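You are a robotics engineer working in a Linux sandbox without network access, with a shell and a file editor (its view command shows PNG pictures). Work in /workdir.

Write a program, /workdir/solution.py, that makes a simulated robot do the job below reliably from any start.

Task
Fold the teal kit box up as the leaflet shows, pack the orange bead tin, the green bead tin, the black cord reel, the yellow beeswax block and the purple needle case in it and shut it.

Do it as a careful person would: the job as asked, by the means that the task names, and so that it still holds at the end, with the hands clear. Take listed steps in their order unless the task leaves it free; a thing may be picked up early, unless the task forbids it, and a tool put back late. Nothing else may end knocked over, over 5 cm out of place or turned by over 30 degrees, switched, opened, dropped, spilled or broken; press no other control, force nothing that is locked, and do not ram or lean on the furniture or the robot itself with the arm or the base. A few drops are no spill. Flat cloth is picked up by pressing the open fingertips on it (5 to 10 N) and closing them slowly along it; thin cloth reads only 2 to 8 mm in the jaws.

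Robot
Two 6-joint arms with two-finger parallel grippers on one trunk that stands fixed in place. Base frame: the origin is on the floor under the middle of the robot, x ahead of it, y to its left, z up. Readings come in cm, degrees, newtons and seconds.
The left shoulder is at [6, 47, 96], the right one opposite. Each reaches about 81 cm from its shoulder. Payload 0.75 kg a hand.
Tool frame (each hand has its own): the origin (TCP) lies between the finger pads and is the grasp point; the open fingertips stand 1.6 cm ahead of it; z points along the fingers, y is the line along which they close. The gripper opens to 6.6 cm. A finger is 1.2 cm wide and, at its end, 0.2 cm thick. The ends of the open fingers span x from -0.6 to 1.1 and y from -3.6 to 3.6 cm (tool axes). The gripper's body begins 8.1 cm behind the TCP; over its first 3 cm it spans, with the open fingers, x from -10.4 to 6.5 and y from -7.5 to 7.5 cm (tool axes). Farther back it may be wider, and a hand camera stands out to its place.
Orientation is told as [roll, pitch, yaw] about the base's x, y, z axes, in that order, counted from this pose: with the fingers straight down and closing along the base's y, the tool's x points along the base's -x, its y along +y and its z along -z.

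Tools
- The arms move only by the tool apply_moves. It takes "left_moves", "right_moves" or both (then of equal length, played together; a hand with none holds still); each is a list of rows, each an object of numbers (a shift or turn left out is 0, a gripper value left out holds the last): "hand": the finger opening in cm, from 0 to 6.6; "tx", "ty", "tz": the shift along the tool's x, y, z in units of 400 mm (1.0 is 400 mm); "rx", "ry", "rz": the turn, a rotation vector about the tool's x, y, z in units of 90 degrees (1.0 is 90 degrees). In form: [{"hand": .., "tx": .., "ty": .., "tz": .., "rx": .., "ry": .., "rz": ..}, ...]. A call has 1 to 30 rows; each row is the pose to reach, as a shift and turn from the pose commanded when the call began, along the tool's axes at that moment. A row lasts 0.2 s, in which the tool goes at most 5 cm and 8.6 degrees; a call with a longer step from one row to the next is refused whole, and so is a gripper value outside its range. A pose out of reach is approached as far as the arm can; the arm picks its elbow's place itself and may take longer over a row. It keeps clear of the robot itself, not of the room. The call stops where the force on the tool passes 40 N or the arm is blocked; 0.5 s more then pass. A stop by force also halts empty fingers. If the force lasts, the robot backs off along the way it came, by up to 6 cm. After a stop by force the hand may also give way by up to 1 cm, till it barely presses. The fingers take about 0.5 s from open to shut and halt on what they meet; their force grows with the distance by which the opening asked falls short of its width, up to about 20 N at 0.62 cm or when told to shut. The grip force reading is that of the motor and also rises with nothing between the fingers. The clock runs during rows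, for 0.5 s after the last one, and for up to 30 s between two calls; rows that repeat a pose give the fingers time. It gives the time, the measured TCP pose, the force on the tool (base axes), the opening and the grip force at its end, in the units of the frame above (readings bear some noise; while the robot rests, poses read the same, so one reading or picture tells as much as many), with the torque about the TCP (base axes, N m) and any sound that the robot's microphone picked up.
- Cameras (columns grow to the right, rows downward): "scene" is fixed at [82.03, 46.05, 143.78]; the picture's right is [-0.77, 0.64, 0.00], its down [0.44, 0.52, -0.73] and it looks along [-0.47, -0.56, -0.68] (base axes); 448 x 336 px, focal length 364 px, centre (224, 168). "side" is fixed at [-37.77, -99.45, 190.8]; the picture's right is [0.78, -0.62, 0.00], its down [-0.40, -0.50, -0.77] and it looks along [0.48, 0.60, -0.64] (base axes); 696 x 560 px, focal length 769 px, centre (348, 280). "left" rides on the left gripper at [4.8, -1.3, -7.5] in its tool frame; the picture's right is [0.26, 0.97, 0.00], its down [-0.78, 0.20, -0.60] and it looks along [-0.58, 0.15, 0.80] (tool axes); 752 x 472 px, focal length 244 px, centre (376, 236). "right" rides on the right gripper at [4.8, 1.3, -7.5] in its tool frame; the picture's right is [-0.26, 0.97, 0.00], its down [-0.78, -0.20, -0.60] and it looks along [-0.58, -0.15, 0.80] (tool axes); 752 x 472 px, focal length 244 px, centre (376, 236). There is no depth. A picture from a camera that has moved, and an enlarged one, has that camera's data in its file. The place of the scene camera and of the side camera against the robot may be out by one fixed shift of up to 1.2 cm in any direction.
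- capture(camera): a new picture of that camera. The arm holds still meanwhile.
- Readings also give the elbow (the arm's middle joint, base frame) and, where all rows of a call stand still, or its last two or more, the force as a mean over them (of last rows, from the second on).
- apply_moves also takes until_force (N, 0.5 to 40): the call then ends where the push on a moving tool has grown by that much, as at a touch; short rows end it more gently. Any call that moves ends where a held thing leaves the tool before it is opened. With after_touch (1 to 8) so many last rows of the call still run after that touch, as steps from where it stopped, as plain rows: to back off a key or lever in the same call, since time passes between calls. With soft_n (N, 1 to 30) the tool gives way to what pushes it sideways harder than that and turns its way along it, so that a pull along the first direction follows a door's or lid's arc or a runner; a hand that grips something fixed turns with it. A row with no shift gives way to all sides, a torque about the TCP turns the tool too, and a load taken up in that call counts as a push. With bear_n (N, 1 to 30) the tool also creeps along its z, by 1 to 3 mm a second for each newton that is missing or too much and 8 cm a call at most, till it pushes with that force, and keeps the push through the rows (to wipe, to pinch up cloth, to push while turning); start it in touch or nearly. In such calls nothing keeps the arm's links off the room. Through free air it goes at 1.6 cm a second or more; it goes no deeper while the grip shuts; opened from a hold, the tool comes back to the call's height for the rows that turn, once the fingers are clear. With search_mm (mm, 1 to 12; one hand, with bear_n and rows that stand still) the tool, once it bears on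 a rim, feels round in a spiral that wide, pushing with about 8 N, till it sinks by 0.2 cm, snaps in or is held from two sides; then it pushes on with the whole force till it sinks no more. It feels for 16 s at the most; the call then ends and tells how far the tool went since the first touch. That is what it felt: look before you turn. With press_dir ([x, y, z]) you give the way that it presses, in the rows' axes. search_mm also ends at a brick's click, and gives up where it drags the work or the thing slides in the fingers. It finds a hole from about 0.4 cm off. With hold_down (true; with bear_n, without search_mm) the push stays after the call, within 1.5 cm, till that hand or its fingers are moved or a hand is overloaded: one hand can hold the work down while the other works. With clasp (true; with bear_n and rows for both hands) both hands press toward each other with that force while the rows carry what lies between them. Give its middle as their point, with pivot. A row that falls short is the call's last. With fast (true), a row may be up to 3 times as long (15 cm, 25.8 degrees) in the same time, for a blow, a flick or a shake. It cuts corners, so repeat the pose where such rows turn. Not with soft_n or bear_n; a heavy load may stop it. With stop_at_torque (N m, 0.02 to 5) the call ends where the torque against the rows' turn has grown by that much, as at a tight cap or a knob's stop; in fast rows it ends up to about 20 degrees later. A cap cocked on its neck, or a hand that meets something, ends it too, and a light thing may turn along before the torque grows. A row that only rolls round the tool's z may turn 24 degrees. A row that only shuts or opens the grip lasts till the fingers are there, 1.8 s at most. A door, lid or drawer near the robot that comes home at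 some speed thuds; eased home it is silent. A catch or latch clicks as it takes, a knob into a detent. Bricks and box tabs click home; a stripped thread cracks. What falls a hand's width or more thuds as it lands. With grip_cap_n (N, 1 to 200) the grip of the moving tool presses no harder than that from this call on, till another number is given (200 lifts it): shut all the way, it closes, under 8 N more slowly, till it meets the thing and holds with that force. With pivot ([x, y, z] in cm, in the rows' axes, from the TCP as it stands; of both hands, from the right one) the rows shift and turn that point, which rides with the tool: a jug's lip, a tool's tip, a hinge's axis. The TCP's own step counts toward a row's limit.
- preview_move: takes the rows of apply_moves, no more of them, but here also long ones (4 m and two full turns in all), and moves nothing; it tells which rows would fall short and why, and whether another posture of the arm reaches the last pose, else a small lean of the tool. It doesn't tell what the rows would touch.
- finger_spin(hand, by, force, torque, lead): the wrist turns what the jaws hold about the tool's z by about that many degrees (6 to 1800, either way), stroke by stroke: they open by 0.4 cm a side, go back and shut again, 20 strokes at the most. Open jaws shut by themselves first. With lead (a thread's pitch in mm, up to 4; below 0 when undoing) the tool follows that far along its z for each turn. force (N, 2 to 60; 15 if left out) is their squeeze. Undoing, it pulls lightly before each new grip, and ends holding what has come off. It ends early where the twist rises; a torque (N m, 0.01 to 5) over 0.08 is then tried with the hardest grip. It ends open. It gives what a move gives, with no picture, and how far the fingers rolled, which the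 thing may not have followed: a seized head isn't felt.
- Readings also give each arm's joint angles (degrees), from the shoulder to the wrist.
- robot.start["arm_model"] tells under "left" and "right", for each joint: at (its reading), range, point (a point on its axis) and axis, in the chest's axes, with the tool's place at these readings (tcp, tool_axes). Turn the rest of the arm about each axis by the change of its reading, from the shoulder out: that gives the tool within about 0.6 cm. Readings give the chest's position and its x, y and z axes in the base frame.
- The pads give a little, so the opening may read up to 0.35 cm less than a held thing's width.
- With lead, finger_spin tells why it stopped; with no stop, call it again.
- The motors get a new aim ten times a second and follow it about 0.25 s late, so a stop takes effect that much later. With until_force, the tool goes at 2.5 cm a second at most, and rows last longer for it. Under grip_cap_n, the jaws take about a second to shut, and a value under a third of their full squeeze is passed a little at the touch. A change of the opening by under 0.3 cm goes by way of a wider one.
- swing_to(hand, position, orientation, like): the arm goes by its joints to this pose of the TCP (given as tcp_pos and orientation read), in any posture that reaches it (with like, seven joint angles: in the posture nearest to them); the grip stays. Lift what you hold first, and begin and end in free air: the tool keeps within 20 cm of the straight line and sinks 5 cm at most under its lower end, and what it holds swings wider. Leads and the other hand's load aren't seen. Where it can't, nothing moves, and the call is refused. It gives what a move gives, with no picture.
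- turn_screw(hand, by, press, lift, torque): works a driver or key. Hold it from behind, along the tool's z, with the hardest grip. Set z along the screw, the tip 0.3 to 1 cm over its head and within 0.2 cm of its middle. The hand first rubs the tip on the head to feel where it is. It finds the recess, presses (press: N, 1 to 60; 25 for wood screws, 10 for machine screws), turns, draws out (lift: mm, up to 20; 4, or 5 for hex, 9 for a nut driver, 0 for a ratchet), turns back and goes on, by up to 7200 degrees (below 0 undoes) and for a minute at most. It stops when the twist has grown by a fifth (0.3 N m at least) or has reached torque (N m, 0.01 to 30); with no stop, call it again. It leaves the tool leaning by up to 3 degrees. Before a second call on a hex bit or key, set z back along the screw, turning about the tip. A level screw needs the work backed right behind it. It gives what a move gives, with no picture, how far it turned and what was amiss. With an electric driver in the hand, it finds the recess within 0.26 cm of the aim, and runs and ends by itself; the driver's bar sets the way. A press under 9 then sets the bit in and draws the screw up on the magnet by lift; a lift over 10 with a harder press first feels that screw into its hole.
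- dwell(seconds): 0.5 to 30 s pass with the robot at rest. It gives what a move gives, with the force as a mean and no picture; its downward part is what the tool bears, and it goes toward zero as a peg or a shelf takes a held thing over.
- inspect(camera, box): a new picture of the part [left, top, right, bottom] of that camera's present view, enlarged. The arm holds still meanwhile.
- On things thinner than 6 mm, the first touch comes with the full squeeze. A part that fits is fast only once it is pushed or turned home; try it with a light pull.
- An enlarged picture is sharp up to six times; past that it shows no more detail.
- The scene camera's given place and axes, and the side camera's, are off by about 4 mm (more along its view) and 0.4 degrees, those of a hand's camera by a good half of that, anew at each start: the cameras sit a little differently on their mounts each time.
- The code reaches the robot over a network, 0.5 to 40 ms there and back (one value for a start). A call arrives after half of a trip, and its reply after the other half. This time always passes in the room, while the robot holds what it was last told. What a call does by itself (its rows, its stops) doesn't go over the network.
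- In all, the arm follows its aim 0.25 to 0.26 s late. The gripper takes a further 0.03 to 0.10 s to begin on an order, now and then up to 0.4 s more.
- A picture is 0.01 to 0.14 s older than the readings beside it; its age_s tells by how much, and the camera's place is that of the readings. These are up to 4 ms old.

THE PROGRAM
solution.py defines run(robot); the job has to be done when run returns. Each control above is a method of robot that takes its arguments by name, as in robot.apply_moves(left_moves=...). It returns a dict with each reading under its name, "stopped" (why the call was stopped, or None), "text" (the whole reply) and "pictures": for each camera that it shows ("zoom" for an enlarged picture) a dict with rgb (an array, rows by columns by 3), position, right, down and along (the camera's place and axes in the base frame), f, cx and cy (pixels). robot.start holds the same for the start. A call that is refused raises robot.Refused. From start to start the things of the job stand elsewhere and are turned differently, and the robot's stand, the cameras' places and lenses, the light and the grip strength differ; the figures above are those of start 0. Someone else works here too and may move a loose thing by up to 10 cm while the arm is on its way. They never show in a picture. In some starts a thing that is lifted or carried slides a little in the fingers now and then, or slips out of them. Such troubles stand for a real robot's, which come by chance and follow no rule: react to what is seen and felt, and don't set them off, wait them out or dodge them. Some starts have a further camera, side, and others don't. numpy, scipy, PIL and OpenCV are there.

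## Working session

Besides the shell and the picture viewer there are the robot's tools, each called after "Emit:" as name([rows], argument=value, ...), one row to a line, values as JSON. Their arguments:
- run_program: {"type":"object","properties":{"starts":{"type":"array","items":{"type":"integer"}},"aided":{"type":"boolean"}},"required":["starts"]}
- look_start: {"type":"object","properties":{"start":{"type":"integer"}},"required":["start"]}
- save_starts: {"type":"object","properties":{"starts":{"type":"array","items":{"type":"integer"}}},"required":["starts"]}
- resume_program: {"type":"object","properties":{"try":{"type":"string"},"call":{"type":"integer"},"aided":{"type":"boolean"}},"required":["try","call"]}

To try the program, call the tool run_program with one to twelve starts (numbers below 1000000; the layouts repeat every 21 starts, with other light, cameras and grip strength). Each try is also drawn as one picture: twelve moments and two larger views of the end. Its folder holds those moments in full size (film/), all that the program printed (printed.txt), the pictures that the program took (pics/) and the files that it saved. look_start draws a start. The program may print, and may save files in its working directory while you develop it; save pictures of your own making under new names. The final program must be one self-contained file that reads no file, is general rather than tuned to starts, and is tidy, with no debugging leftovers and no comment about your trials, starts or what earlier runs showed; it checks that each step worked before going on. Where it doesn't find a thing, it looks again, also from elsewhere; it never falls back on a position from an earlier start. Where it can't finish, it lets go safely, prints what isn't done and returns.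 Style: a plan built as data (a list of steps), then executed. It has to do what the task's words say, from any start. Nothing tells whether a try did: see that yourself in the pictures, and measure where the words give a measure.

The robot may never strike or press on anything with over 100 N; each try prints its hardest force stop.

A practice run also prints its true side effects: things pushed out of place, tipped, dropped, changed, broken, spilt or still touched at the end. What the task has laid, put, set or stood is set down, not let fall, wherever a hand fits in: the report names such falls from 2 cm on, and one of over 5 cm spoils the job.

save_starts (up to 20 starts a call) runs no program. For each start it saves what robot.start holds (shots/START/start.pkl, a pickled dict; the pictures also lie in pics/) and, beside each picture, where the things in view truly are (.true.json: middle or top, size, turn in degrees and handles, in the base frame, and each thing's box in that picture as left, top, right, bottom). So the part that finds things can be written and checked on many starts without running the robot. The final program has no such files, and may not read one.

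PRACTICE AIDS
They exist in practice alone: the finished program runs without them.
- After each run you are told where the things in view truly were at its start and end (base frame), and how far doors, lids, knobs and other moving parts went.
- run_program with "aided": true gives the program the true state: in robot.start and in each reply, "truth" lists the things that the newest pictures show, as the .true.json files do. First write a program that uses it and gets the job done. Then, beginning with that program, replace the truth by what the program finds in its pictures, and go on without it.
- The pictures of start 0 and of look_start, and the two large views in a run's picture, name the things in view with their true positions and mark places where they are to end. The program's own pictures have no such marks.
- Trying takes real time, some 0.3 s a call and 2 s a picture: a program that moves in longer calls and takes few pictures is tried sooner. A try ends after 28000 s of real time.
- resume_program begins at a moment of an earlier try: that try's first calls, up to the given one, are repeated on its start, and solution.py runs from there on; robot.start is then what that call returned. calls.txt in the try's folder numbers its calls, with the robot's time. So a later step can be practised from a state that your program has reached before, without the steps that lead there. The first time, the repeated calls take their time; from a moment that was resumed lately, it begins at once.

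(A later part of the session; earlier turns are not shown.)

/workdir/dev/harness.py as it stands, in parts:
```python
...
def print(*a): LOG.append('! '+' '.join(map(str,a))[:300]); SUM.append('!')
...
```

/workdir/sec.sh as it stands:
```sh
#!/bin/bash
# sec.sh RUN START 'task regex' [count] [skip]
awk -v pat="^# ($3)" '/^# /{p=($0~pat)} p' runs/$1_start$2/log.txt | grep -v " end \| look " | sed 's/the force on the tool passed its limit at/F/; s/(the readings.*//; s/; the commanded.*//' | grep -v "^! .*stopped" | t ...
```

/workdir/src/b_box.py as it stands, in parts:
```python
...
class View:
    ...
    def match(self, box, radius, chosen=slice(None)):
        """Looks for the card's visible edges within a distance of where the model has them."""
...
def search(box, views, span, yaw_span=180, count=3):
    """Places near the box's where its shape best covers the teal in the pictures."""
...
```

```bash
cd /workdir && for s in 0 1 3 4 9; do echo "--- $s"; ./sec.sh 085 $s 'wall top' 40 | sed 's/LS[0-9]* //; s/LF-*[0-9]* //; s/RS[0-9]* //; s/RF-*[0-9]* //; s/LB[0-9]* //; s/RB[0-9]* //' | cut -c1-120; done
```

```text
--- 0
# wall top call 214 t=397
  214 route [40.0,12.0,140.0] 3.87 12.88 1 w6.61 g0 F-4/-0 | FW0 WT-0 IW-0 @42.1,15.4,49 t0
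  233 level 0.02 [[-1.83,0.19],[4.64,-0.05]] w6.47 g0 F20/0 | FW-0 WT0 IW0 @38.5,11.8,139 t0
  234 shut [[-1.85,0.2],[4.16,-0.02]] w6.02 g11 F18/0 | FW-0 WT1 IW0 @38.4,11.8,139 t0
  235 tilt [[-1.83,0.23],[3.86,1.72]] w5.88 g12 F25/-1 | FW-0 WT12 IW12 @38.4,11.8,139 t0
  237 level -0.03 [[-1.87,0.19],[4.74,-0.1]] w6.61 g0 F23/0 | FW-0 WT1 IW-1 @38.3,11.8,139 t0
  238 shut [[-1.54,0.18],[4.43,-0.09]] w5.98 g10 F21/-0 | FW-0 WT1 IW-1 @38.5,12.1,139 t0
  239 tilt [[-0.18,0.3],[2.99,3.16]] w4.27 g11 F30/-0 | FW-0 WT19 IW29 @38.3,12.0,139 t0
= est WT6 IW5 @38.9,12.4,139
= tru WT6 IW8 @38.7,12.4,139 t0
# wall top call 243 t=458
  253 level 0.02 [[-1.79,0.19],[4.68,-0.05]] w6.47 g0 F19/0 | FW-0 WT6 IW8 @38.1,12.0,139 t0
  254 shut [[-1.87,0.21],[4.21,-0.02]] w6.09 g11 F19/0 | FW-0 WT6 IW9 @38.0,12.0,139 t0
  255 tilt [[-0.25,0.31],[2.62,2.98]] w3.92 g11 F29/-0 | FW-0 WT12 IW55 @37.8,11.8,139 t0
= est WT17 IW9 @38.8,12.1,140
= tru WT6 IW24 @38.2,12.1,139 t0
# wall top call 259 t=489
  262 scoop [[-0.23,1.84],[3.44,0.36]] w3.95 g0 F-4/-1 | FW-1 WT6 IW24 @38.1,11.9,139 t0
  263 grip [[1.65,1.42],[2.65,1.01]] w1.08 g19 F6/0 | FW-1 WT6 IW30 @37.6,11.4,139 t0
  264 turned [[-2.03,1.93],[-1.88,2.07]] w0.21 g20 F7/1 | FW-0 WT20 IW112 @37.1,11.3,140 t0
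= est WT40 IW26 @38.0,12.1,140
= tru WT10 IW57 @37.6,11.7,140 t0
--- 1
# wall top call 208 t=416
  208 route [40.0,14.0,140.0] 3.75 21.13 1 w6.60 g0 F-2/-1 | FW0 WT0 IW-0 @39.5,21.3,-123 t0
  208 aside orange bead tin 448 w6.60 g0 F-2/-1 | FW0 WT0 IW-0 @39.5,21.3,-123 t0
  210 measured left [29.7,-9.55,-64.26] [29.8,-9.2,180.0] [31.5,55.58,-60.0] w6.60 g0 F0/1 | FW0 WT0 IW-0 @39.5,21.3,-12
  213 carry 3.59 w3.59 g11 F3/0 | FW0 WT0 IW-0 @39.5,21.3,-123 t0
  214 carry 3.59 w3.59 g12 F-4/0 | FW0 WT0 IW-0 @39.5,21.3,-123 t0
  215 carry 3.59 w3.59 g11 F1/0 | FW0 WT0 IW-0 @39.5,21.3,-123 t0
  223 route [40.0,14.0,140.0] 3.75 14.19 1 w6.59 g0 F-5/-0 | FW0 WT0 IW-0 @39.5,21.3,-123 t0
  243 level -0.00 [[-2.26,0.26],[4.23,-0.0]] w6.50 g0 F18/-0 | FW-0 WT0 IW0 @40.3,13.3,140 t0
  244 shut [[-2.29,0.23],[3.87,-0.02]] w6.16 g12 F19/0 | FW-0 WT1 IW0 @40.2,13.3,140 t0
  245 tilt [[-2.26,0.25],[3.56,1.76]] w6.01 g10 F22/-1 | FW-0 WT12 IW12 @40.2,13.3,140 t0
  247 level 0.00 [[-2.27,0.25],[4.31,-0.01]] w6.58 g0 F23/-1 | FW-0 WT1 IW-0 @40.2,13.3,140 t0
  248 shut [[-2.07,0.24],[4.05,-0.01]] w6.13 g11 F20/-0 | FW-0 WT1 IW-0 @40.3,13.5,140 t0
  249 tilt [[-0.49,0.38],[2.72,3.34]] w4.36 g11 F29/1 | FW-0 WT31 IW17 @40.2,13.4,140 t0
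= est WT7 IW4 @39.7,13.5,140
= tru WT9 IW2 @40.4,13.4,140 t0
# wall top call 253 t=501
  263 level 0.01 [[-1.92,0.25],[4.55,0.0]] w6.48 g0 F18/-1 | FW-0 WT9 IW2 @39.8,13.0,140 t0
  264 shut [[-1.92,0.23],[3.88,-0.0]] w5.80 g11 F19/-0 | FW-0 WT9 IW2 @39.7,13.0,140 t0
  265 tilt [[-0.59,0.37],[2.56,3.32]] w4.32 g11 F30/0 | FW-0 WT39 IW20 @39.7,13.0,140 t0
  STOP stopped in row 1 (left hand): F 41 N 
= est WT15 IW2 @39.0,13.0,140
= tru WT15 IW4 @39.7,12.9,140 t0
# wall top call 269 t=530
  272 scoop [[0.18,1.74],[3.87,0.26]] w3.97 g0 F-4/0 | FW-0 WT15 IW4 @39.7,12.9,140 t0
  273 grip [[1.96,1.49],[3.03,1.04]] w1.16 g26 F10/0 | FW-0 WT15 IW13 @39.3,12.4,139 t0
  274 turned [[-2.19,2.48],[-2.05,2.61]] w0.19 g29 F7/-0 | FW-0 WT36 IW96 @38.8,12.5,140 t0
= est WT38 IW28 @38.4,12.9,140
= tru WT19 IW48 @39.1,12.9,140 t0
--- 3
# wall top call 213 t=382
  221 level 0.08 [[-2.04,0.13],[4.56,-0.05]] w6.60 g0 F21/1 | FW-0 WT0 IW0 @33.7,15.8,180 t0
  222 level 0.04 [[-2.03,0.11],[4.54,-0.11]] w6.58 g0 F22/-0 | FW-0 WT0 IW-0 @33.7,15.8,180 t0
  223 shut [[-2.04,0.13],[4.52,-0.1]] w6.56 g11 F17/0 | FW-0 WT0 IW-0 @33.7,15.8,180 t0
  224 tilt [[-1.97,0.15],[4.16,1.84]] w6.36 g11 F22/0 | FW-0 WT14 IW13 @33.7,15.8,180 t0
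  226 level -0.02 [[-1.99,0.12],[4.6,-0.17]] w6.60 g0 F25/-0 | FW0 WT0 IW-0 @33.7,15.8,180 t0
  227 shut [[-1.71,0.13],[4.58,-0.14]] w6.29 g10 F16/0 | FW-0 WT0 IW-0 @33.7,15.8,180 t0
  228 tilt [[-0.04,0.27],[3.07,3.28]] w4.33 g11 F30/-0 | FW-0 WT27 IW23 @33.7,15.7,180 t0
= est WT11 IW-1 @34.1,16.0,-180
= tru WT8 IW7 @33.8,16.0,180 t0
# wall top call 232 t=413
  240 level 0.08 [[-2.28,0.13],[4.32,-0.05]] w6.60 g0 F21/0 | FW-0 WT9 IW7 @33.8,15.8,180 t0
  241 level 0.03 [[-2.27,0.12],[4.31,-0.12]] w6.58 g0 F23/0 | FW-0 WT9 IW7 @33.8,15.8,180 t0
  242 shut [[-2.27,0.12],[4.29,-0.12]] w6.56 g12 F21/0 | FW-0 WT9 IW7 @33.8,15.8,180 t0
  243 tilt [[-0.17,0.24],[2.61,2.95]] w3.89 g11 F29/-0 | FW-0 WT16 IW52 @33.8,15.5,180 t0
= est WT20 IW6 @34.3,15.8,-181
= tru WT9 IW22 @34.0,15.9,179 t0
# wall top call 247 t=437
  250 scoop [[-0.36,1.63],[3.36,0.15]] w4.00 g0 F4/-1 | FW-1 WT9 IW22 @34.0,15.9,179 t0
  251 grip [[1.96,1.56],[2.71,1.25]] w0.81 g18 F4/1 | FW-0 WT11 IW34 @34.1,15.8,178 t0
  252 turned [[-1.59,1.87],[-1.43,2.02]] w0.22 g21 F5/-0 | FW1 WT28 IW103 @33.8,15.1,178 t0
= est WT41 IW24 @34.5,15.5,-181
= tru FW1 WT13 IW52 @34.2,15.3,179 t0
--- 4
# wall top call 213 t=412
  213 route [46.0,28.0,-40.0] 3.70 11.05 1 w6.57 g0 F-5/1 | FW0 WT-0 IW-0 @39.3,28.1,-118 t0
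  232 level 0.02 [[-2.21,0.14],[4.33,-0.1]] w6.55 g0 F18/-0 | FW-0 WT0 IW-0 @45.5,28.6,-40 t0
  233 shut [[-2.21,0.14],[4.28,-0.1]] w6.50 g10 F17/-0 | FW-0 WT0 IW-0 @45.5,28.6,-40 t0
  234 tilt [[-2.05,0.15],[1.78,1.13]] w3.95 g0 F23/0 | FW0 WT0 IW-0 @45.3,28.5,-40 t0
  236 level -0.01 [[-2.07,0.09],[4.5,-0.18]] w6.57 g0 F23/-0 | FW-0 WT1 IW-0 @45.3,28.5,-40 t0
  237 shut [[-2.07,0.1],[4.43,-0.18]] w6.50 g10 F21/-0 | FW-0 WT1 IW-0 @45.3,28.5,-40 t0
  238 tilt [[-0.13,0.24],[3.13,3.29]] w4.46 g10 F27/0 | FW-0 WT37 IW11 @45.3,28.5,-40 t0
= est WT9 IW4 BW-2 LID4 FL-2 @45.5,28.8,-40
= tru WT16 @45.2,28.4,-40 t0
# wall top call 242 t=464
  251 level -0.01 [[-2.58,0.12],[3.99,-0.15]] w6.57 g0 F20/1 | FW-0 WT16 IW-0 @45.5,28.8,-40 t0
  252 shut [[-2.58,0.13],[3.97,-0.13]] w6.55 g11 F18/-1 | FW-0 WT16 IW-0 @45.5,28.8,-40 t0
  253 tilt [[-1.4,0.28],[1.97,3.47]] w4.64 g8 F31/0 | FW-0 WT63 IW11 @45.5,28.8,-40 t0
= est WT23 IW8 BW-4 LID6 FL-3 @45.9,29.2,-40
= tru WT31 @45.5,28.8,-40 t0
# wall top call 257 t=488
  260 scoop [[-0.59,2.32],[3.12,0.81]] w4.01 g0 F-5/-0 | FW0 WT31 IW0 @45.7,29.0,-40 t0
  261 grip [[1.57,1.98],[2.29,1.68]] w0.78 g33 F10/0 | FW-0 WT33 IW9 @46.2,29.2,-39 t0
  262 turned [[-2.44,2.44],[-2.31,2.55]] w0.17 g33 F10/-0 | FW-0 WT120 IW12 @45.8,29.2,-40 t0
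= est WT45 IW21 BW-3 LID5 FL-2 @45.9,29.3,-39
= tru WT62 IW2 @45.6,28.9,-40 t0
--- 9
# wall top call 202 t=414
  202 route [40.0,16.0,130.0] 2.72 16.36 1 w6.57 g0 F-2/0 | FW0 WT-0 IW-0 @40.3,20.3,-123 t0
  221 level 0.00 [[-2.46,0.24],[4.1,-0.02]] w6.57 g0 F19/0 | FW-0 WT0 IW-0 @39.7,15.5,131 t0
  222 shut [[-2.47,0.24],[4.06,-0.02]] w6.54 g10 F19/1 | FW-0 WT0 IW-0 @39.7,15.4,131 t0
  223 tilt [[-2.42,0.26],[3.74,1.87]] w6.36 g9 F22/0 | FW-0 WT13 IW12 @39.7,15.4,131 t0
  225 level -0.01 [[-2.51,0.23],[4.06,-0.03]] w6.57 g0 F23/-0 | FW0 WT0 IW-0 @39.6,15.4,131 t0
  226 shut [[-2.34,0.24],[4.04,-0.04]] w6.39 g9 F21/-0 | FW-0 WT0 IW-0 @39.6,15.5,131 t0
  227 tilt [[-0.46,0.38],[2.8,3.39]] w4.44 g10 F28/0 | FW-0 WT35 IW12 @39.6,15.5,131 t0
= est WT10 IW2 @39.8,15.1,131
= tru WT14 @39.8,15.4,131 t0
# wall top call 231 t=476
  241 level 0.02 [[-2.05,0.23],[4.45,-0.01]] w6.51 g0 F19/-0 | FW-0 WT14 IW-1 @39.4,15.2,132 t0
  242 shut [[-2.05,0.24],[3.91,0.0]] w5.97 g10 F19/0 | FW-0 WT14 IW-0 @39.3,15.2,132 t0
  243 tilt [[-0.6,0.4],[2.52,3.34]] w4.29 g9 F27/0 | FW-0 WT52 IW12 @39.3,15.2,131 t0
= est WT23 IW-2 @39.5,14.8,131
= tru WT24 @39.7,15.1,131 t0
# wall top call 247 t=507
  250 scoop [[-0.06,1.77],[3.64,0.28]] w3.99 g0 F-4/-0 | FW-0 WT24 IW-0 @39.7,15.1,131 t0
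  251 grip [[1.88,1.72],[2.85,1.31]] w1.05 g28 F12/0 | FW-0 WT24 IW10 @39.5,14.7,130 t0
  252 turned [[-2.13,2.44],[-1.99,2.56]] w0.18 g33 F7/0 | FW-0 WT53 IW78 @38.9,14.7,132 t0
= est WT33 IW34 @39.2,14.9,130
= tru WT28 IW39 @39.2,15.1,131 t0
```

```bash
cd /workdir && sed -n 1,60p src/b_box.py; cat dev/harness.py | head -120
```

```text
# ---------------------------------------------------------------- the box model

def rectangle(half, near, far):
    return [(-half, near), (half, near), (half, far), (-half, far)]


def blank_panels():
    """name: (parent, a point of the crease, the direction away from it, outlines) in the flat blank."""
    tabs = [[(s * 3.05, -15.5), (s * 3.25, -15.8), (s * 6.45, -15.8), (s * 6.6, -15.5)] for s in (1, -1)]
    panels = {
        'base': (None, (0, 0), (0, 1), [rectangle(8.65, -6.4, 6.4)]),
        'front wall': ('base', (0, -6.4), (0, -1), [rectangle(8.8, -10.7, -6.4)]),
        'wall top': ('front wall', (0, -10.7), (0, -1), [rectangle(8.43, -11.35, -10.7)]),
        'inner wall': ('wall top', (0, -11.35), (0, -1),
                       [[(-8.15, -15.5), (8.15, -15.5), (8.42, -11.35), (-8.42, -11.35)]] + tabs),
        'back wall': ('base', (0, 6.4), (0, 1), [rectangle(8.75, 6.4, 10.75)]),
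        'lid': ('back wall', (0, 10.75), (0, 1), [rectangle(8.2, 10.75, 22.55)]),
        'flap': ('lid', (0, 22.55), (0, 1), [[(-7.8, 22.55), (7.8, 22.55), (6.6, 26.15), (-6.6, 26.15)]]),
    }
    for name, s in (('left', -1), ('right', 1)):
        for part, parent, point, away, outline in (
                ('side', 'base', (8.65, 0), (1, 0), [(8.65, -6.1), (13, -6.1), (13, 6.15), (8.65, 6.15)]),
                ('front ear', name + ' side', (10.8, -6.1), (0, -1),
                 [(8.95, -6.1), (8.95, -11.65), (11.85, -11.65), (12.85, -9.7), (12.85, -6.1)]),
                ('back ear', name + ' side', (10.8, 6.15), (0, 1),
                 [(8.95, 6.15), (8.95, 11.2), (11.8, 11.2), (12.85, 9.25), (12.85, 6.15)]),
                ('wing', 'lid', (8.2, 18), (1, 0),
                 [(8.2, 11.45), (9.4, 11.9), (10.3, 12.95), (11.75, 15.35), (11.75, 20.65), (8.2, 21.95)])):
            mirror = np.array([s, 1])
            panels[f'{name} {part}'] = (parent, mirror * point, mirror * away, [mirror * outline])
    return panels


PANELS = blank_panels()
NAMES = list(PANELS)
SLOT = {name: i + 2 for i, name in enumerate(NAMES) if i}  # a state is x, y, yaw and the creases' angles
STATE = len(NAMES) + 2


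def blank_shapes():
    """Points along the card's edges, points on its faces, and the planes that bound each piece."""
    edges, faces, planes, owners = [], [], [], []
    for i, (_, _, _, outlines) in enumerate(PANELS.values()):
        for outline in outlines:
            corners = np.array(outline, float)
            bounds = [(0, 0, 1, CARD), (0, 0, -1, 0)]
            for a, b in zip(corners, np.roll(corners, -1, 0)):
                length = norm(b - a)
                along = (b - a) / length
                out = np.array([along[1], -along[0]])
                out *= np.sign(out @ (a - corners.mean(0)))
                bounds.append((*out, 0, out @ a))
                if length > 1:
                    edges += [(i, *(a + along * t), z, *along, 0) for z in (0, CARD)
                              for t in np.linspace(0.3, length - 0.3, int(length / 0.55))]
            grid = np.mgrid[-12.6:13:1.4, -15.1:26:1.4].reshape(2, -1).T
            inside = np.all([grid @ bound[:2] < bound[3] for bound in bounds[2:]], 0)
            faces += [(i, *point, CARD / 2) for point in grid[inside]]
            planes.append(bounds + bounds[-1:] * (8 - len(bounds)))


# ---- development harness
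import time as _time, pickle as _pickle, base64 as _b64, traceback as _tb, zlib as _zlib
SHORT=dict(zip(NAMES[1:],'FW WT IW BW LID FL LS LF LB LW RS RF RB RW'.split()))
def _f(v):
    if isinstance(v,np.ndarray): return str(np.round(v,2).tolist()).replace(' ','')
    return '%.2f'%v if isinstance(v,(float,np.floating)) else str(v)
class Spy:
    def __init__(s,r): s.r,s.start,s.Refused,s.n,s.T,s.t,s.pics=r,r.start,r.Refused,CALL0[0],{},r.start.get('time',0),0; s.eat(r.start)
    def eat(s,rep):
        s.t=rep.get('time',s.t)
        for t in rep.get('truth',[]): s.T[t['name'].replace('teal kit box ','').replace('lid wing','wing').replace('lid flap','flap')]=t
    def __getattr__(s,name):
        def f(**k):
            s.n+=1; rep=getattr(s.r,name)(**k); s.eat(rep)
            if rep.get('stopped'): LOG.append('  STOP '+rep['stopped'][:130])
            if rep.get('heard'): LOG.append('  heard '+str(rep['heard']))
            return rep
        return f
LOG=[]; CALL0=[0]
def _true(spy,names=None):
    T=spy.T
    if 'teal kit box' not in T: return ''
    b=T['teal kit box']; return ' '.join('%s%.0f'%(v,T[k]['now']) for k,v in SHORT.items() if k in T and (k in names if names else abs(T[k]['now'])>1))+' @%.1f,%.1f,%.0f t%.0f'%(*b['centre'][:2],b['yaw'],b['tilt'])
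def _note(s,*v):
    a=s.active; names=list(getattr(s,'cur',Task).outcome)
    if names and names[0] in('wall top','front wall'): names=['front wall','wall top','inner wall','left side','right side','left front ear','right front ear']
    if names and names[0] in('back wall',): names=['back wall','lid','flap']
    LOG.append('  %d %s w%.2f g%.0f F%.0f/%.0f | %s'%(s.robot.n,' '.join(map(_f,v)),a.width,a.squeeze,a.reply[a.side+'_contact_force'][2],a.reply[('left','right')[a.side=='left']+'_contact_force'][2],_true(s.robot,names or ['x'])))
    open('log.txt','w').write('\n'.join(LOG))
Job.note=_note
def _state(job,plan):
    return dict(err=[a.errors for a in job.arms],box=job.box.state,things={t.name:p for t,p in job.things.items()},parked=job.parked,rightmost=job.rightmost,
        clutter=_zlib.compress(np.packbits(job.room.to_clutter==0).tobytes()),edge=job.room.far_edge[0].astype(np.float16),table=job.room.table.astype(np.float16),step=len(plan),mount=[a.mount for a in job.arms],sent=[tuple(a.sent) for a in job.arms])
def _restore(job,plan,c):
    for a,e,m,sent in zip(job.arms,c['err'],c['mount'],c['sent']): a.errors=e; a.mount=m; a.take_stock(); a.sent=Way(*sent)
    job.box=Box(c['box']); job.things={t:c['things'][t.name] for t in THINGS}; job.parked=c['parked']; job.rightmost=c['rightmost']
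    m=np.unpackbits(np.frombuffer(_zlib.decompress(c['clutter']),np.uint8))[:MAP_SHAPE[0]*MAP_SHAPE[1]].reshape(MAP_SHAPE)>0
    job.room.to_clutter=ndimage.distance_transform_edt(~m)*MAP_CELL; job.room.far_edge=np.tile(c['edge'].astype(float),(MAP_SHAPE[0],1)); job.room.table=c['table'].astype(float)
    del plan[:len(plan)-c['step']]
_attempt=Job.attempt
def _att(job,tasks):
    job.cur=tasks[0]; LOG.append('# %s call %d t=%.0f'%(tasks[0].name,job.robot.n,job.robot.t))
    open('ck_%d.pkl'%job.robot.n,'wb').write(_pickle.dumps(_state(job,job.plan)))
    try: _attempt(job,tasks)
    finally:
        LOG.append('= est '+' '.join('%s%.0f'%(v,job.box[k]) for k,v in SHORT.items() if abs(job.box[k])>1)+' @%.1f,%.1f,%.0f'%tuple(job.box.place)); LOG.append('= tru '+_true(job.robot))
        SUM.append(SHORT.get(tasks[0].name,tasks[0].name.split()[0])+('%.0f'%job.box[tasks[0].name] if tasks[0].name in SHORT else '+' if tasks[0].done(job) else '-')); job.note('end')
    if _time.time()-T0>LIMIT: raise Trouble('dev time limit')
Job.attempt=_att
SUM=[]; T0=_time.time()
def print(*a): LOG.append('! '+' '.join(map(str,a))[:300]); SUM.append('!')
def run(robot):
    import builtins
    CK=None
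    if robot.start.get('time',0)>5:
        CALL0[0],CK=CKS[min(CKS,key=lambda T:abs(T-robot.start['time']))]
        c=_pickle.loads(_b64.b64decode(CK)); robot.start['pictures']={s:dict(position=ZERO,right=X,down=Y,along=UP) for s in SHOULDER}
    job,plan=Job(Spy(robot)),make_plan(); job.plan=plan
    try:
        if CK: _restore(job,plan,c)
        else:
            job.survey(); T=job.robot.T
            LOG.append('survey '+_f(job.box.place)+' '+_true(job.robot)+' '+' '.join(_f(p[:2]-T[t.name]['centre'][:2]) for t,p in job.things.items() if t.name in T))
            cv2.imwrite('map.png',(np.exp(TopView(job.views,MAP_POINTS,job.room.bare(job.box)).light)*120*(1+0*MAP_POINTS[...,0])+100*(job.room.to_clutter==0))[::-1,::-1].clip(0,255).astype(np.uint8))
        while plan and len(make_plan())-len(plan)<STOP:
            job.carry_out(plan[0][1],[t for _,ts in plan[1:] for t in ts]); plan.pop(0)
        open('ck_%d.pkl'%job.robot.n,'wb').write(_pickle.dumps(_state(job,plan))); LOG.append('# fin call %d t=%.0f'%(job.robot.n,job.robot.t))
    except Trouble as e: LOG.append('TROUBLE %s'%e); SUM.append('TROUBLE %s'%str(e)[:80]); job.let_go()
    except Exception: LOG.append(_tb.format_exc()); SUM.append('CRASH '+_tb.format_exc()[-200:])
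    open('log.txt','w').write('\n'.join(LOG))
    builtins.print(*SUM,'| calls',job.robot.n,'t %.0f real %.0f cpu %.0f'%(job.robot.t,_time.time()-T0,_time.process_time()))
```

```bash
cd /workdir && echo "-- 9"; ./sec.sh 085 9 'left front ear|left back ear|right front ear|right back ear' 30 | cut -c1-130; echo "-- 4"; ./sec.sh 085 4 'front wall' 30 | sed 's/LS[0-9]* //; s/LF-*[0-9]* //; s/RS[0-9]* //; s/RF-*[0-9]* //; s/LB[0-9]* //; s/RB[0-9]* //' | cut -c1-130
```

```text
-- 9
# right front ear call 173 t=326
  177 down [-0.11,0.1,-0.01] w6.57 g0 F18/-1 | RF-5 @41.4,19.7,-122 t0
  178 swept w0.63 g4 F32/-0 | RF143 @40.9,20.1,-123 t0
= est WT-2 IW1 LS82 LF91 LB-9 RS76 RF78 RB-5 @40.8,19.7,-124
= tru LS82 LF-8 LB-8 RS76 RF76 RB-5 @40.9,20.0,-123 t0
# left back ear call 182 t=348
  186 down [-0.24,0.21,0.02] w6.51 g0 F16/0 | LB-8 @40.8,20.1,-123 t0
  187 swept w0.63 g1 F26/-0 | LB146 @40.9,20.2,-123 t0
= est WT-1 IW2 BW-1 LID2 LS79 LF98 LB87 RS77 RF77 RB-6 @40.7,20.2,-124
= tru LS79 LF-8 LB86 RS76 RF76 RB-5 @40.9,20.5,-123 t0
# right back ear call 192 t=380
  196 down [-0.19,0.31,-0.04] w6.48 g0 F16/0 | RB-5 @40.7,20.6,-123 t0
  197 swept w0.63 g2 F26/0 | RB143 @40.7,20.4,-123 t0
= est WT-1 IW2 LS79 LF102 LB86 RS77 RF78 RB85 @40.1,20.0,-124
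= tru LS79 LF-8 LB86 RS78 RF76 RB85 @40.3,20.3,-123 t0
-- 4
# front wall call 267 t=508
  267 route [40.0,12.0,140.0] 2.47 86.66 1 w6.57 g0 F-2/-0 | FW-0 WT62 IW2 @45.6,28.9,-40 t0
  267 aside green bead tin 192 w6.57 g0 F-2/-0 | FW-0 WT62 IW2 @45.6,28.9,-40 t0
  269 measured left [28.75,9.5,50.07] [28.75,9.9,0.0] [31.5,55.9,45.0] w6.57 g0 F2/-1 | FW-0 WT62 IW2 @45.6,28.9,-40 t0
  272 carry 3.57 w3.57 g10 F4/-0 | FW-0 WT62 IW2 @45.6,28.9,-40 t0
  273 carry 3.57 w3.57 g10 F-5/1 | FW-0 WT62 IW2 @45.6,28.9,-40 t0
  274 carry 3.57 w3.57 g10 F2/-0 | FW-0 WT62 IW2 @45.6,28.9,-40 t0
  282 aside orange bead tin 128 w6.57 g0 F-5/-0 | FW-0 WT62 IW2 @45.6,28.9,-40 t0
  284 measured left [30.18,1.38,-83.19] [30.22,1.86,3.18] [31.5,63.4,-90.0] w6.57 g0 F1/1 | FW-0 WT62 IW2 @45.6,28.9,-40 t0
  287 carry 3.59 w3.59 g10 F5/-1 | FW-0 WT62 IW2 @45.6,28.9,-40 t0
  288 carry 3.57 w3.57 g10 F-5/-0 | FW-0 WT62 IW2 @45.6,28.9,-40 t0
  289 carry 3.57 w3.57 g10 F1/0 | FW-0 WT62 IW2 @46.8,32.6,-51 t0
  295 aside yellow beeswax block 40 w6.59 g0 F-4/-0 | FW-0 WT62 IW2 @46.8,32.6,-51 t0
  298 measured left [39.54,3.17,3.01] [39.5,2.93,5.71] [59.0,8.4,315.0] w6.59 g0 F1/0 | FW1 WT62 IW3 @46.8,32.6,-51 t0
  301 carry 2.74 w2.74 g10 F2/0 | FW1 WT62 IW3 @46.8,32.6,-51 t0
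  302 carry 2.74 w2.74 g10 F-5/-0 | FW1 WT62 IW3 @46.8,32.6,-51 t0
  303 carry 2.74 w2.74 g10 F3/-0 | FW1 WT62 IW3 @46.8,32.6,-51 t0
  311 route [34.0,8.0,-180.0] 2.99 32.44 1 w6.59 g0 F-4/-0 | FW1 WT62 IW3 @46.8,32.6,-51 t0
! front wall: the box can't be made out
= est WT45 IW21 BW-3 LID5 FL-2 @34.0,8.0,-180
= tru WT50 @50.5,18.5,-7 t0
TROUBLE the box can't be made out
```

```bash
cd /workdir && echo "-- 2"; ./sec.sh 085 2 'left side' 26 | cut -c1-140; ./sec.sh 085 2 'right back ear' 30 | grep -v "down\|route" | cut -c1-120; sed -n 254,272p src/e_job.py
```

```text
-- 2
# left side call 42 t=44
  42 route [46.0,24.0,-130.0] 3.18 52.13 1 w6.59 g0 F-3/3 | LS0 @54.6,20.0,-4 t0
  STOP stopped in row 19 (left hand): F 40 N 
= est LS-1 @47.2,21.8,-42
= tru  @45.9,23.1,-40 t0
# left side call 52 t=66
  52 route [46.0,24.0,-130.0] 3.18 39.87 1 w6.57 g0 F0/-0 | LS-0 @45.9,23.1,-40 t0
  STOP stopped in row 10 (left hand): F 40 N 
= est  @42.4,27.9,-73
= tru  @41.0,29.1,-72 t0
# left side call 62 t=81
  70 level 0.09 [[-2.34,0.1],[4.21,-0.07]] w6.55 g0 F22/0 | LS0 @41.1,28.8,-72 t0
  71 level 0.05 [[-2.35,0.11],[4.2,-0.11]] w6.55 g0 F24/0 | LS0 @41.1,28.8,-72 t0
  72 shut [[-2.34,0.1],[4.17,-0.13]] w6.51 g10 F17/0 | LS-0 @41.1,28.8,-72 t0
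  73 tilt [[-1.74,0.12],[1.54,0.99]] w3.40 g0 F21/-0 | LS0 @40.8,29.4,-72 t0
  STOP stopped in row 2 (left hand): F 48 N 
= est LS-1 @42.3,28.5,-73
= tru  @40.7,29.5,-72 t0
# left side call 79 t=106
  87 level 0.07 [[-2.37,0.12],[4.2,-0.07]] w6.57 g0 F22/0 | LS0 @40.8,29.4,-72 t0
  88 level 0.03 [[-2.36,0.12],[4.18,-0.11]] w6.55 g0 F25/0 | LS0 @40.8,29.4,-72 t0
  89 shut [[-2.36,0.13],[4.17,-0.11]] w6.53 g10 F20/-0 | LS0 @40.8,29.4,-72 t0
  90 tilt [[-1.92,0.13],[1.99,1.17]] w4.05 g1 F27/0 | LS1 @40.6,29.8,-72 t0
  STOP stopped in row 2 (left hand): F 49 N 
= est  @42.2,29.0,-73
= tru LS2 @40.6,29.9,-72 t0
# right back ear call 226 t=387
  231 swept w0.67 g2 F28/-0 | RB137 @39.5,31.6,-72 t0
= est FW3 WT-10 IW8 FL-2 LS81 LF79 LB-16 RS81 RF75 RB82 RW-2 @40.4,30.7,-73
= tru LS81 LF78 LB-15 RS82 RF74 RB81 @39.1,31.5,-72 t0
# right back ear call 236 t=419
  241 swept w0.67 g3 F28/-0 | RB137 @39.2,31.7,-72 t0
= est FW4 WT-10 IW8 FL-2 LS81 LF79 LB-16 RS79 RF75 RB82 RW-1 @39.9,30.8,-74
= tru LS81 LF78 LB-15 RS80 RF73 RB82 @38.6,31.7,-73 t0
# right back ear call 246 t=460
  251 swept w0.65 g2 F25/-0 | RB138 @38.6,31.8,-73 t0
= est FW2 WT-10 IW8 FL-1 LS81 LF79 LB-16 RS79 RF74 RB82 @39.8,30.9,-75
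= tru LS81 LF78 LB-15 RS79 RF73 RB82 @38.4,31.9,-73 t0
# right back ear call 256 t=508
  261 swept w0.67 g4 F26/-0 | RB139 @38.4,31.9,-73 t0
= est FW2 WT-10 IW8 LS81 LF79 LB-16 RS79 RF74 RB83 @39.3,30.8,-75
= tru LS81 LF78 LB-15 RS78 RF73 RB83 @37.9,31.8,-74 t0

    def inside(self, thing):
        x, y, _ = (on_table(self.things[thing]) - self.box.origin) @ self.box.axes
        return abs(x) < 7.3 and -4.4 < y < 4.8

    def gaps(self, points, places):
        """How far each loose thing is from the low ones of these points, at each place of the box."""
        points, axes = points[points[:, 2] < TABLE + 3], turn(places[:, 2:] * UP)
        return {thing: distance_to(np.einsum('ni,nij->nj', on_table(self.things[thing]) - places * [1, 1, 0], axes), points)
                - thing.radius for thing in self.loose_things()}

    def crowding(self, points, places):
        """What it costs that these points come near the loose things, at each place of the box."""
        return sum((np.clip(4 - gap, 0, 3) / 3 + (gap < 1.5) * (1 + 40 * (thing in self.stuck))
                    for thing, gap in self.gaps(points, places).items()), np.zeros(len(places)))

    def fitness(self, task, box, places):
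        """The leeway that a task has at each place of the box, for each of its choices."""
        box = box.moved(ZERO)
```

```bash
cd /workdir && grep -n "^CARD\|^TIPS\|^WIDE\|^JOINT" src/a_core.py; python3 - <<'E'
import re,glob
ok=[];bad=[]
for f in sorted(glob.glob('runs/08[0-5]_start*/log.txt')):
    L=open(f).read().split('\n'); task=''
    for i,l in enumerate(L):
        if l.startswith('# '): task=l[2:].split(' call')[0]; first=True
        m=re.match(r'\s+\d+ shut \[\[(.*?),(.*?)\],\[(.*?),(.*?)\]\] w(\S+) g(\d+)',l)
        if m and i+1<len(L) and ' tilt ' in L[i+1] and first:
            first=False
            n=re.match(r'\s+\d+ tilt \[\[(.*?),(.*?)\],\[(.*?),(.*?)\]\] w(\S+) g(\d+)',L[i+1]); p=re.search(r' w(\S+) g',L[i-1])
            row=(f[5:15],task,float(m[2])-float(m[4]),float(m[3]),float(p[1]) if p else 0,float(m[5]),float(n[5]),int(n[6]))
            (bad if int(n[6])<4 else ok).append(row)
print(len(ok),len(bad))
for r in bad: print('%s %-11s step %.2f x %.2f w %.2f %.2f -> %.2f g%d'%r)
import numpy as np
print(np.percentile([r[2] for r in ok],[0,10,50,90,100]),np.percentile([r[4]-r[5] for r in ok],[0,10,25,50,90,100]))
E
./sec.sh 085 2 'left side' 16 27 | cut -c1-120; echo; ./sec.sh 085 9 'left side|right side' 60 | grep "^=\|^#" | cut -c1-120; sed -n 236,253p src/e_job.py
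```

```text
21:CARD = 0.28
94:JOINT_LOW = np.radians([-172, -101, 5, -172, 12, -172])
95:JOINT_HIGH = np.radians([172, 68, 175, 172, 124, 172])
96:JOINT_STIFFNESS = np.array([80, 160, 240, 60, 200, 10.0])
97:JOINT_FRICTION = np.radians([0.27, 0.79, 0.44, 0.13, 0.1, 0.32])
98:JOINT_SAG = np.radians([0, 0.17, 0.18, 1.1, 0.3, 0])
100:TIPS = UP * TIP
101:WIDE = 6.6
74 12
081_start4 right side  step 0.25 x 4.06 w 6.29 6.25 -> 3.42 g1
081_start4 right side  step 0.25 x 3.54 w 6.31 6.29 -> 2.41 g0
083_start2 left side   step 0.24 x 3.54 w 6.59 6.55 -> 3.67 g0
083_start3 left side   step 0.22 x 4.11 w 6.56 6.51 -> 1.78 g1
083_start9 left side   step 0.24 x 3.86 w 6.60 6.54 -> 4.35 g0
085_start0 right side  step 0.22 x 3.35 w 6.47 5.77 -> 0.03 g0
085_start1 left wing   step 0.21 x 2.88 w 6.49 6.44 -> 2.02 g0
085_start2 left side   step 0.23 x 4.17 w 6.55 6.51 -> 3.40 g0
085_start2 left side   step 0.24 x 4.17 w 6.55 6.53 -> 4.05 g1
085_start3 right wing  step 0.23 x 3.09 w 6.45 6.36 -> 0.88 g1
085_start4 wall top    step 0.24 x 4.28 w 6.55 6.50 -> 3.95 g0
085_start9 flap        step 0.23 x 3.19 w 6.54 6.30 -> 4.41 g0
[0.14  0.22  0.235 0.26  0.27 ] [0.02  0.03  0.04  0.105 0.828 3.33 ]
# left side call 96 t=130
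  104 level 0.08 [[-2.32,0.12],[4.27,-0.07]] w6.59 g0 F21/-0 | LS2 @40.6,29.9,-72 t0
  105 level 0.04 [[-2.33,0.12],[4.26,-0.11]] w6.59 g0 F24/1 | LS2 @40.7,29.8,-72 t0
  106 shut [[-2.32,0.11],[4.23,-0.14]] w6.55 g9 F20/-1 | LS2 @40.7,29.8,-72 t0
  107 tilt [[-2.32,0.14],[3.78,1.82]] w6.32 g9 F24/-0 | LS29 @40.7,29.8,-72 t0
  109 level -0.01 [[-2.25,0.12],[4.34,-0.15]] w6.59 g0 F27/-0 | LS9 @40.6,29.9,-72 t0
  110 shut [[-2.11,0.13],[4.33,-0.15]] w6.45 g10 F18/0 | LS9 @40.6,30.0,-72 t0
  111 tilt [[-0.02,0.18],[2.89,3.02]] w4.07 g8 F28/0 | LS60 @40.6,30.0,-72 t0
= est LS28 @42.4,28.9,-73
= tru LS31 @40.7,30.3,-72 t0
# left side call 115 t=162
  118 scoop [[-0.9,1.73],[2.8,0.22]] w3.99 g0 F3/1 | LS31 @40.9,29.9,-72 t0
  119 grip [[1.18,1.73],[1.89,1.42]] w0.78 g22 F6/-0 | LS45 @41.0,29.5,-73 t0
  120 turned [[-1.44,1.57],[-1.3,1.69]] w0.19 g33 F3/-0 | LS132 @40.6,29.9,-72 t0
= est LS67 @42.4,29.0,-73
= tru LS68 @40.8,30.0,-72 t0

# left side call 43 t=50
= est LS29 @37.7,9.3,-90
= tru LS28 @38.0,9.7,-90 t0
# left side call 74 t=115
= est LS68 @37.5,9.3,-91
= tru LS68 @37.8,9.7,-90 t0
# left side call 84 t=135
= est LS81 @37.5,9.0,-90
= tru LS81 LF-6 LB-6 @37.9,9.3,-90 t0
# left side call 95 t=157
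= est LS83 @37.4,9.4,-90
= tru LS83 LF-8 LB-8 @37.7,9.7,-90 t0
# right side call 107 t=188
= est LS82 RS27 @40.3,16.6,-120
= tru LS83 LF-8 LB-8 RS27 @40.5,16.8,-119 t0
# right side call 136 t=247
= est LS82 RS67 @40.0,16.9,-120
= tru LS82 LF-8 LB-8 RS67 @40.2,17.2,-119 t0
# right side call 146 t=267
= est LS82 RS77 @40.5,18.1,-121
= tru LS82 LF-8 LB-8 RS77 RF-5 RB-5 @40.7,18.4,-121 t0
# right side call 157 t=290
= est WT-2 IW1 LID2 LS82 LF98 LB-9 LW-2 RS82 RF-6 RB-5 RW-2 @41.2,19.4,-123
= tru LS82 LF-8 LB-8 RS82 RF-5 RB-5 @41.4,19.7,-122 t0
            score -= 0.6 * (lookouts.sights @ lookouts.sights[used] > cos(26))
            self.views = self.views[-2:] + [self.shoot(arm, outline if count < 2 else None)]
            fits = [fit_box(prior, self.views, doubt)]
            if fits[0][2] < 0.8:
                starts = [prior] + [self.box] * (count > 0)
                fits += [fit_box(guess, self.views, doubt if count < 2 else np.maximum(doubt, 6))
                         for start in starts for guess in search(start, self.views, 12, 30, 1)]
            box, spread, share = max(fits, key=lambda fit: merit(fit[0], self.views))
            self.note('look', count, share, spread[[SLOT[name] for name in expected]])
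            if share > 0.8 - 0.07 * count and all(spread[SLOT[name]] < 1.2 + 2 * count for name in expected if name in SEEN_WELL):
                self.box = box
                return
        raise Trouble("the box can't be made out")

    # ------------------------------------------------------------ moving the box

    def loose_things(self):
        return [thing for thing in self.things if not self.inside(thing)]
```

```bash
cd /workdir && grep -n "^ *4[3-9] \|^ *5[0-7] " runs/085_start2/calls.txt | cut -c1-220 | head -16; sed -n '/^def refine/,$p' src/b_box.py
```

```text
43:43 51.0 s swing_to
44:44 52.4 s apply_moves
45:45 53.5 s apply_moves
46:46 54.8 s apply_moves
47:47 59.2 s apply_moves
48:48 61.1 s apply_moves
49:49 63.1 s swing_to
50:50 63.1 s inspect
51:51 65.5 s swing_to
52:52 65.5 s inspect
53:53 69.7 s swing_to
54:54 71.0 s apply_moves
55:55 72.1 s apply_moves
56:56 73.5 s apply_moves
57:57 75.9 s apply_moves
def refine(box, views, prior, doubt, radii=(1.6, 0.8, 0.4, 0.2), **options):
    """Draws the model onto the edges in the pictures, from coarse to fine."""
    for radius in radii:
        box, spread = adjust(box, [view.match(box, radius) for view in views], prior, doubt, radius / 3, **options)
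    return box, spread


def agreement(box, views, radius=0.13, chosen=slice(None)):
    """For each panel, how many edge points are found, and how many should be."""
    matches = [view.match(box, radius, chosen) for view in views]
    panels = np.concatenate([EDGE_PANEL[m.index] for m in matches])
    found = np.concatenate([m.found for m in matches])
    return np.bincount(panels, found, len(NAMES)), np.bincount(panels, None, len(NAMES))


def merit(box, views, radius=0.13, chosen=slice(None)):
    found, due = agreement(box, views, radius, chosen)
    return found.sum() - 0.4 * due.sum()


def search(box, views, span, yaw_span=180, count=3):
    """Places near the box's where its shape best covers the teal in the pictures."""
    shape = box.moved((0, 0, 0)).points(FACES)

    def scan(points, middle, reach, step, yaws):
        shifts = np.mgrid[-reach:reach + 0.1:step, -reach:reach + 0.1:step, 0:1].reshape(3, -1).T + [*middle, 0]
        results = []
        for yaw in yaws:
            spots = points @ turn(UP * yaw).T + shifts[:, None]
            cover = sum(view.sample(view.card, view.project(spots)[0]).sum(1) for view in views)
            results.append((cover.max(), *shifts[cover.argmax(), :2], wrap(yaw)))
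        return sorted(results, reverse=True)

    rough = []
    for _, *place in scan(shape[::3], box.state[:2], span, 2.0, box.state[2] + np.arange(-yaw_span, yaw_span + 1, 10.0)):
        if len(rough) < count and all(abs(wrap(place[2] - other[2])) > 25 for other in rough):
            rough.append(place)
    return [box.moved(scan(shape, place[:2], 2.1, 0.7, place[2] + np.arange(-9, 10, 3.0))[0][1:]) for place in rough]


def guess_creases(box, views, names, doubt):
    """Tries other angles for some creases and keeps the state that fits best."""
    chosen = CARRIED[EDGE_PANEL][:, [NAMES.index(name) for name in names]].any(1) & (np.arange(len(EDGES)) % 2 == 0)
    ticks = np.arange(0, 111, (5, 11, 18)[min(len(names), 3) - 1])
    trials = [box.folded(dict(zip(names, angles)))
              for angles in np.stack(np.meshgrid(*[ticks] * len(names)), -1).reshape(-1, len(names))]
    trials.sort(key=lambda trial: -merit(trial, views, 0.15 + 0.15 * len(names), chosen))
    fits = [refine(trial, views, trial.state, doubt, (0.6, 0.3, 0.2))[0] for trial in trials[:len(names) + 1]]
    best = max(fits, key=lambda fit: merit(fit, views))
    gain = agreement(best, views)[0].sum() - agreement(box, views)[0].sum()
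    return best if gain > 2 and merit(best, views) > merit(box, views) else box


def fit_box(box, views, doubt):
    """The state that fits the pictures, its spread, and the share of due edges that were found."""
    prior = box.state
    fits = [refine(box, views, prior, doubt, radii)[0] for radii in ((1.6, 0.8, 0.4, 0.2), (0.5, 0.3, 0.2))]
    box = max(fits, key=lambda fit: merit(fit, views))
    groups = [['left side'], ['right side'], ['front wall', 'wall top', 'inner wall'], ['back wall', 'lid']]
    groups += [[name] for name in NAMES if name.endswith(('ear', 'wing', 'flap'))]
    for group in groups:
        found, due = agreement(box, views)
        names = [name for name in group if doubt[SLOT[name]] > 5]
        panels = [NAMES.index(name) for name in group]
        if names and any(found[i] < 0.6 * due[i] + 1 for i in panels if NAMES[i] != 'wall top'):
            box = guess_creases(box, views, names, doubt)
    box, spread = refine(box, views, box.state, doubt, (0.2,))
    found, due = agreement(box, views)
    return box, spread, found.sum() / max(due.sum(), 60)
```

```bash
cd /workdir && grep -A1 "STOP" runs/085_start2/log.txt | head -8 | cut -c1-330; grep -c "dragged" runs/08[0-5]_start*/log.txt | tr '\n' ' '; grep -h "dragged" runs/08[3-5]_start*/log.txt | cut -c1-110 | head -24; sed -n 1,149p src/a_core.py | sed -n '88,149p'
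```

```text
  STOP stopped in row 19 (left hand): the force on the tool passed its limit at 40 N (the readings are from after the stop); the commande
! left side: stopped in row 19 (left hand): the force on the tool passed its limit at 40 N (the readings are from after the stop); the commanded pose is now the measured one
--
  STOP stopped in row 10 (left hand): the force on the tool passed its limit at 40 N (the readings are from after the stop); the commande
! left side: stopped in row 10 (left hand): the force on the tool passed its limit at 40 N (the readings are from after the stop); the commanded pose is now the measured one
--
  STOP stopped in row 2 (left hand): the force on the tool passed its limit at 48 N (the readings are from after the stop); the commanded
! left side: stopped in row 2 (left hand): the force on the tool passed its limit at 48 N (the readings are from after the stop); the commanded pose is now the measured one
runs/080_start0/log.txt:1 runs/080_start4/log.txt:0 runs/080_start9/log.txt:0 runs/081_start0/log.txt:1 runs/081_start4/log.txt:1 runs/081_start9/log.txt:0 runs/082_start0/log.txt:1 runs/082_start2/log.txt:2 runs/082_start4/log.txt:0 runs/082_start9/log.txt:56 runs/083_start0/log.txt:1 runs/083_start1/log.txt:0 runs/083_start2/log.txt:1 runs/083_start3/log.txt:0 runs/083_start4/log.txt:0 runs/083_start9/log.txt:1 runs/084_start3/log.txt:0 runs/085_start0/log.txt:1 runs/085_start1/log.txt:0 runs/085_start2/log.txt:0 runs/085_start3/log.txt:0 runs/085_start4/log.txt:0 runs/085_start9/log.txt:1   47 dragged [10.7,8.4] [42.0,14.0,50.0] [-0.67,-0.86,0.33] w0.80 g2 F9 | LS0 @43.5,10.4,45 t0
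  47 dragged [-10.7,8.4] [46.0,20.0,40.0] [-0.5,-0.48,0.19] w0.82 g0 F10 | LS-0 @47.9,19.4,34 t0
  48 dragged [-10.7,8.4] [40.0,14.0,-130.0] [0.17,-1.33,0.03] w0.66 g0 F11 | LS-0 @40.3,13.3,-119 t0
  47 dragged [10.7,8.4] [42.0,14.0,50.0] [-0.55,-0.84,0.34] w0.80 g1 F8/1 | LS0 @43.3,10.7,45 t0
  48 dragged [10.7,-8.6] [38.0,10.0,-90.0] [0.58,0.41,0.14] w0.72 g0 F9/1 | LS0 @38.0,9.4,-90 t0
SHOULDER = {'left': np.array([6.0, 47, 96]), 'right': np.array([6.0, -47, 96])}
UPPER_ARM = np.array([5.955, 0, 30])
FOREARM = 30.0
HAND = 19.97
FLANGE = np.array([[0, 0, 1.0], [0, 1, 0], [-1, 0, 0]])
FINGERS_DOWN = np.diag([-1.0, 1, -1])
JOINT_LOW = np.radians([-172, -101, 5, -172, 12, -172])
JOINT_HIGH = np.radians([172, 68, 175, 172, 124, 172])
JOINT_STIFFNESS = np.array([80, 160, 240, 60, 200, 10.0])
JOINT_FRICTION = np.radians([0.27, 0.79, 0.44, 0.13, 0.1, 0.32])
JOINT_SAG = np.radians([0, 0.17, 0.18, 1.1, 0.3, 0])
TIP = 1.69
TIPS = UP * TIP
WIDE = 6.6


def forward(side, q):
    """TCP, tool axes, and a point and the direction of each joint's axis."""
    frames = [np.eye(3)]
    for axis, angle in zip((UP, Y, Y, X, Y, X), np.degrees(q) - [0, 0, 90, 0, 0, 0]):
        frames.append(frames[-1] @ turn(axis * angle))
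    shoulder = SHOULDER[side]
    elbow = shoulder + frames[2] @ UPPER_ARM
    wrist = elbow + frames[3][:, 0] * FOREARM
    axes = np.array([frame[:, i] for frame, i in zip(frames, (2, 1, 1, 0, 1, 0))])
    points = np.array([shoulder, shoulder, elbow, wrist, wrist, wrist])
    return wrist + frames[6][:, 0] * HAND, frames[6] @ FLANGE, points, axes


def inverse(side, tcp, rot):
    """Joint angles and the wrist's distance from the shoulder, for one pose or many."""
    w = tcp - rot[..., 2] * HAND - SHOULDER[side]
    upper, slant = norm(UPPER_ARM), np.arctan2(UPPER_ARM[0], UPPER_ARM[2])
    stretch = norm(w, axis=-1)
    d = np.clip(stretch, 5, upper + FOREARM - 0.01)
    waist = np.arctan2(w[..., 1], w[..., 0])
    lift = (np.arctan2(norm(w[..., :2], axis=-1), w[..., 2]) - slant
            - np.arccos((upper ** 2 + d ** 2 - FOREARM ** 2) / (2 * upper * d)))
    elbow = np.pi + slant - np.arccos((upper ** 2 + FOREARM ** 2 - d ** 2) / (2 * upper * FOREARM))
    forearm = Rotation.from_euler('ZY', np.stack([waist, lift + elbow - np.pi / 2], -1)).as_matrix()
    m = np.swapaxes(forearm, -1, -2) @ rot @ FLANGE.T
    return np.stack([waist, lift, elbow, np.arctan2(m[..., 1, 0], -m[..., 2, 0]),
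                     np.arccos(np.clip(m[..., 0, 0], -1, 1)),
                     np.arctan2(m[..., 0, 1], m[..., 0, 2])], -1), stretch


class Way(NamedTuple):
    """A waypoint: the point `tip` of the tool is at `point` and pushes with `force`."""
    point: np.ndarray
    rot: np.ndarray
    tip: np.ndarray = TIPS
    grip: float = None
    force: np.ndarray = ZERO

    @property
    def tcp(self):
        return self.point - self.rot @ self.tip

    def shifted(self, by):
        return self._replace(point=self.point + by)

    def pushing(self, force):
```

```bash
cd /workdir && sed -n '/def clearance/,/^class Lookouts/p' src/c_room.py; sed -n '/^class Thing/,/^def spot_thing/p' src/c_room.py | head -30; cat dev/ed.py | head -20
```

```text
    def clearance(self, side, tcps, rots, box, floor=3.0):
        """The leeway in each pose of a way through free air, over the table's things and the box."""
        room, q = self.leeway(side, tcps, rots)
        hand = tcps[:, None] + WHOLE_HAND @ np.swapaxes(rots, -1, -2)
        height = hand[..., 2] - TABLE
        room = np.minimum(room, height.min(1) - floor)
        room = np.minimum(room, np.maximum(lookup(self.to_clutter, hand) - 0.5, height - CLUTTER_HEIGHT).min(1))
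        if box:
            room = np.minimum(room, KDTree(box.points(FACES)).query(hand)[0].min(1) - 1.2)
        return np.where(abs(np.diff(q, axis=0, prepend=q[:1])).max(1) > 2.6, -9, room)

    def gap_at(self, box, places):
        """How far the card stays from the clutter and the robot with the box at each place."""
        outline = box.moved(ZERO).points(EDGES[::11])
        points = outline @ np.swapaxes(turn(places[:, 2:] * UP), 1, 2) + (places * [1, 1, 0])[:, None]
        nearest = np.where(outline[:, 2] > TABLE + 2, PLATFORM_EDGE + 1, MAST_FRONT + 1)
        return np.minimum(lookup(self.to_clutter, points), points[..., 0] - nearest).min(1)


# ---------------------------------------------------------------- looking

BEST_PIXEL = np.array([376.0, 120.0])
HAND_PICTURE = np.array([752, 472])


def clear_of_fingers(side, local):
    """Which points, given in a hand camera's axes, that camera can see."""
    clear = np.zeros(HAND_PICTURE[::-1], np.uint8)
    clear[8:-8, 8:-8] = 1
    cv2.fillPoly(clear, [np.int32(o * HAND_LENS[0] + HAND_LENS[1]) for o in finger_outlines(side)], 0)
    pixels = HAND_LENS[1] + HAND_LENS[0] * local[..., :2] / np.maximum(local[..., 2:], 0.1)
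    pixels = np.clip(pixels, 0, HAND_PICTURE - 1).astype(int)
    return clear[pixels[..., 1], pixels[..., 0]] > 0


def zoom_box(arm, points):
    """The part of a hand camera's picture that just holds these points."""
    way = arm.where(ZERO)
    local = (points - way.point - way.rot @ arm.mount[0]) @ way.rot @ arm.mount[1]
    pixels = np.clip(HAND_LENS[1] + HAND_LENS[0] * local[:, :2] / np.maximum(local[:, 2:], 0.1), 0, HAND_PICTURE)
    half = HAND_PICTURE * np.clip(((np.ptp(pixels, axis=0) + 50) / HAND_PICTURE).max(), 0.35, 0.99) / 2
    middle = np.clip((pixels.min(0) + pixels.max(0)) / 2, half, HAND_PICTURE - half)
    return [int(value) for value in (*(middle - half), *(middle + half))]


class Lookouts:
class Thing(NamedTuple):
    """Its hue and vividness are the angle and length of its tint; the slot is its place in the box."""
    name: str
    length: float
    width: float
    height: float
    hue: tuple
    vivid: tuple
    slot: tuple

    @property
    def radius(self):
        return self.length / 2 if self.length == self.width else np.hypot(self.length, self.width) / 2


THINGS = [Thing('yellow beeswax block', 4.0, 2.8, 1.8, (-79, 12), (0.45, 3), (-3.7, -2.0, 0)),
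          Thing('purple needle case', 5.8, 2.0, 1.7, (66, 20), (0.25, 3), (3.0, -2.0, 0)),
          Thing('orange bead tin', 3.7, 3.7, 2.0, (-22, 20), (0.3, 3), (-4.1, 2.2, 90)),
          Thing('green bead tin', 3.7, 3.7, 2.0, (-153, 14), (0.3, 3), (4.1, 2.2, 90)),
          Thing('black cord reel', 3.0, 3.0, 2.2, (-50, 15), (0.13, 0.4), (0, 2.5, 0))]


def grid_points(corner, shape, cell, height):
    xs, ys = np.mgrid[:shape[0], :shape[1]] * cell
    return np.dstack([xs + corner[0], ys + corner[1], np.full(shape, TABLE + height)])


class TopView:
    """Pictures merged into one from straight above, in colours relative to the bare table's."""

class Ed:
    def __init__(s,name): s.p='/workdir/src/'+name+'.py'; s.s=open(s.p).read()
    def rep(s,a,b):
        assert s.s.count(a)==1,(s.s.count(a),a); s.s=s.s.replace(a,b); s.save()
    def cut(s,a,b,new):
        i=s.s.index(a); j=s.s.index(b,i); s.s=s.s[:i]+new+s.s[j:]; s.save()
    def save(s): open(s.p,'w').write(s.s)
A,B,C,D,E=[Ed(n) for n in('a_core','b_box','c_room','d_tasks','e_job')]
```

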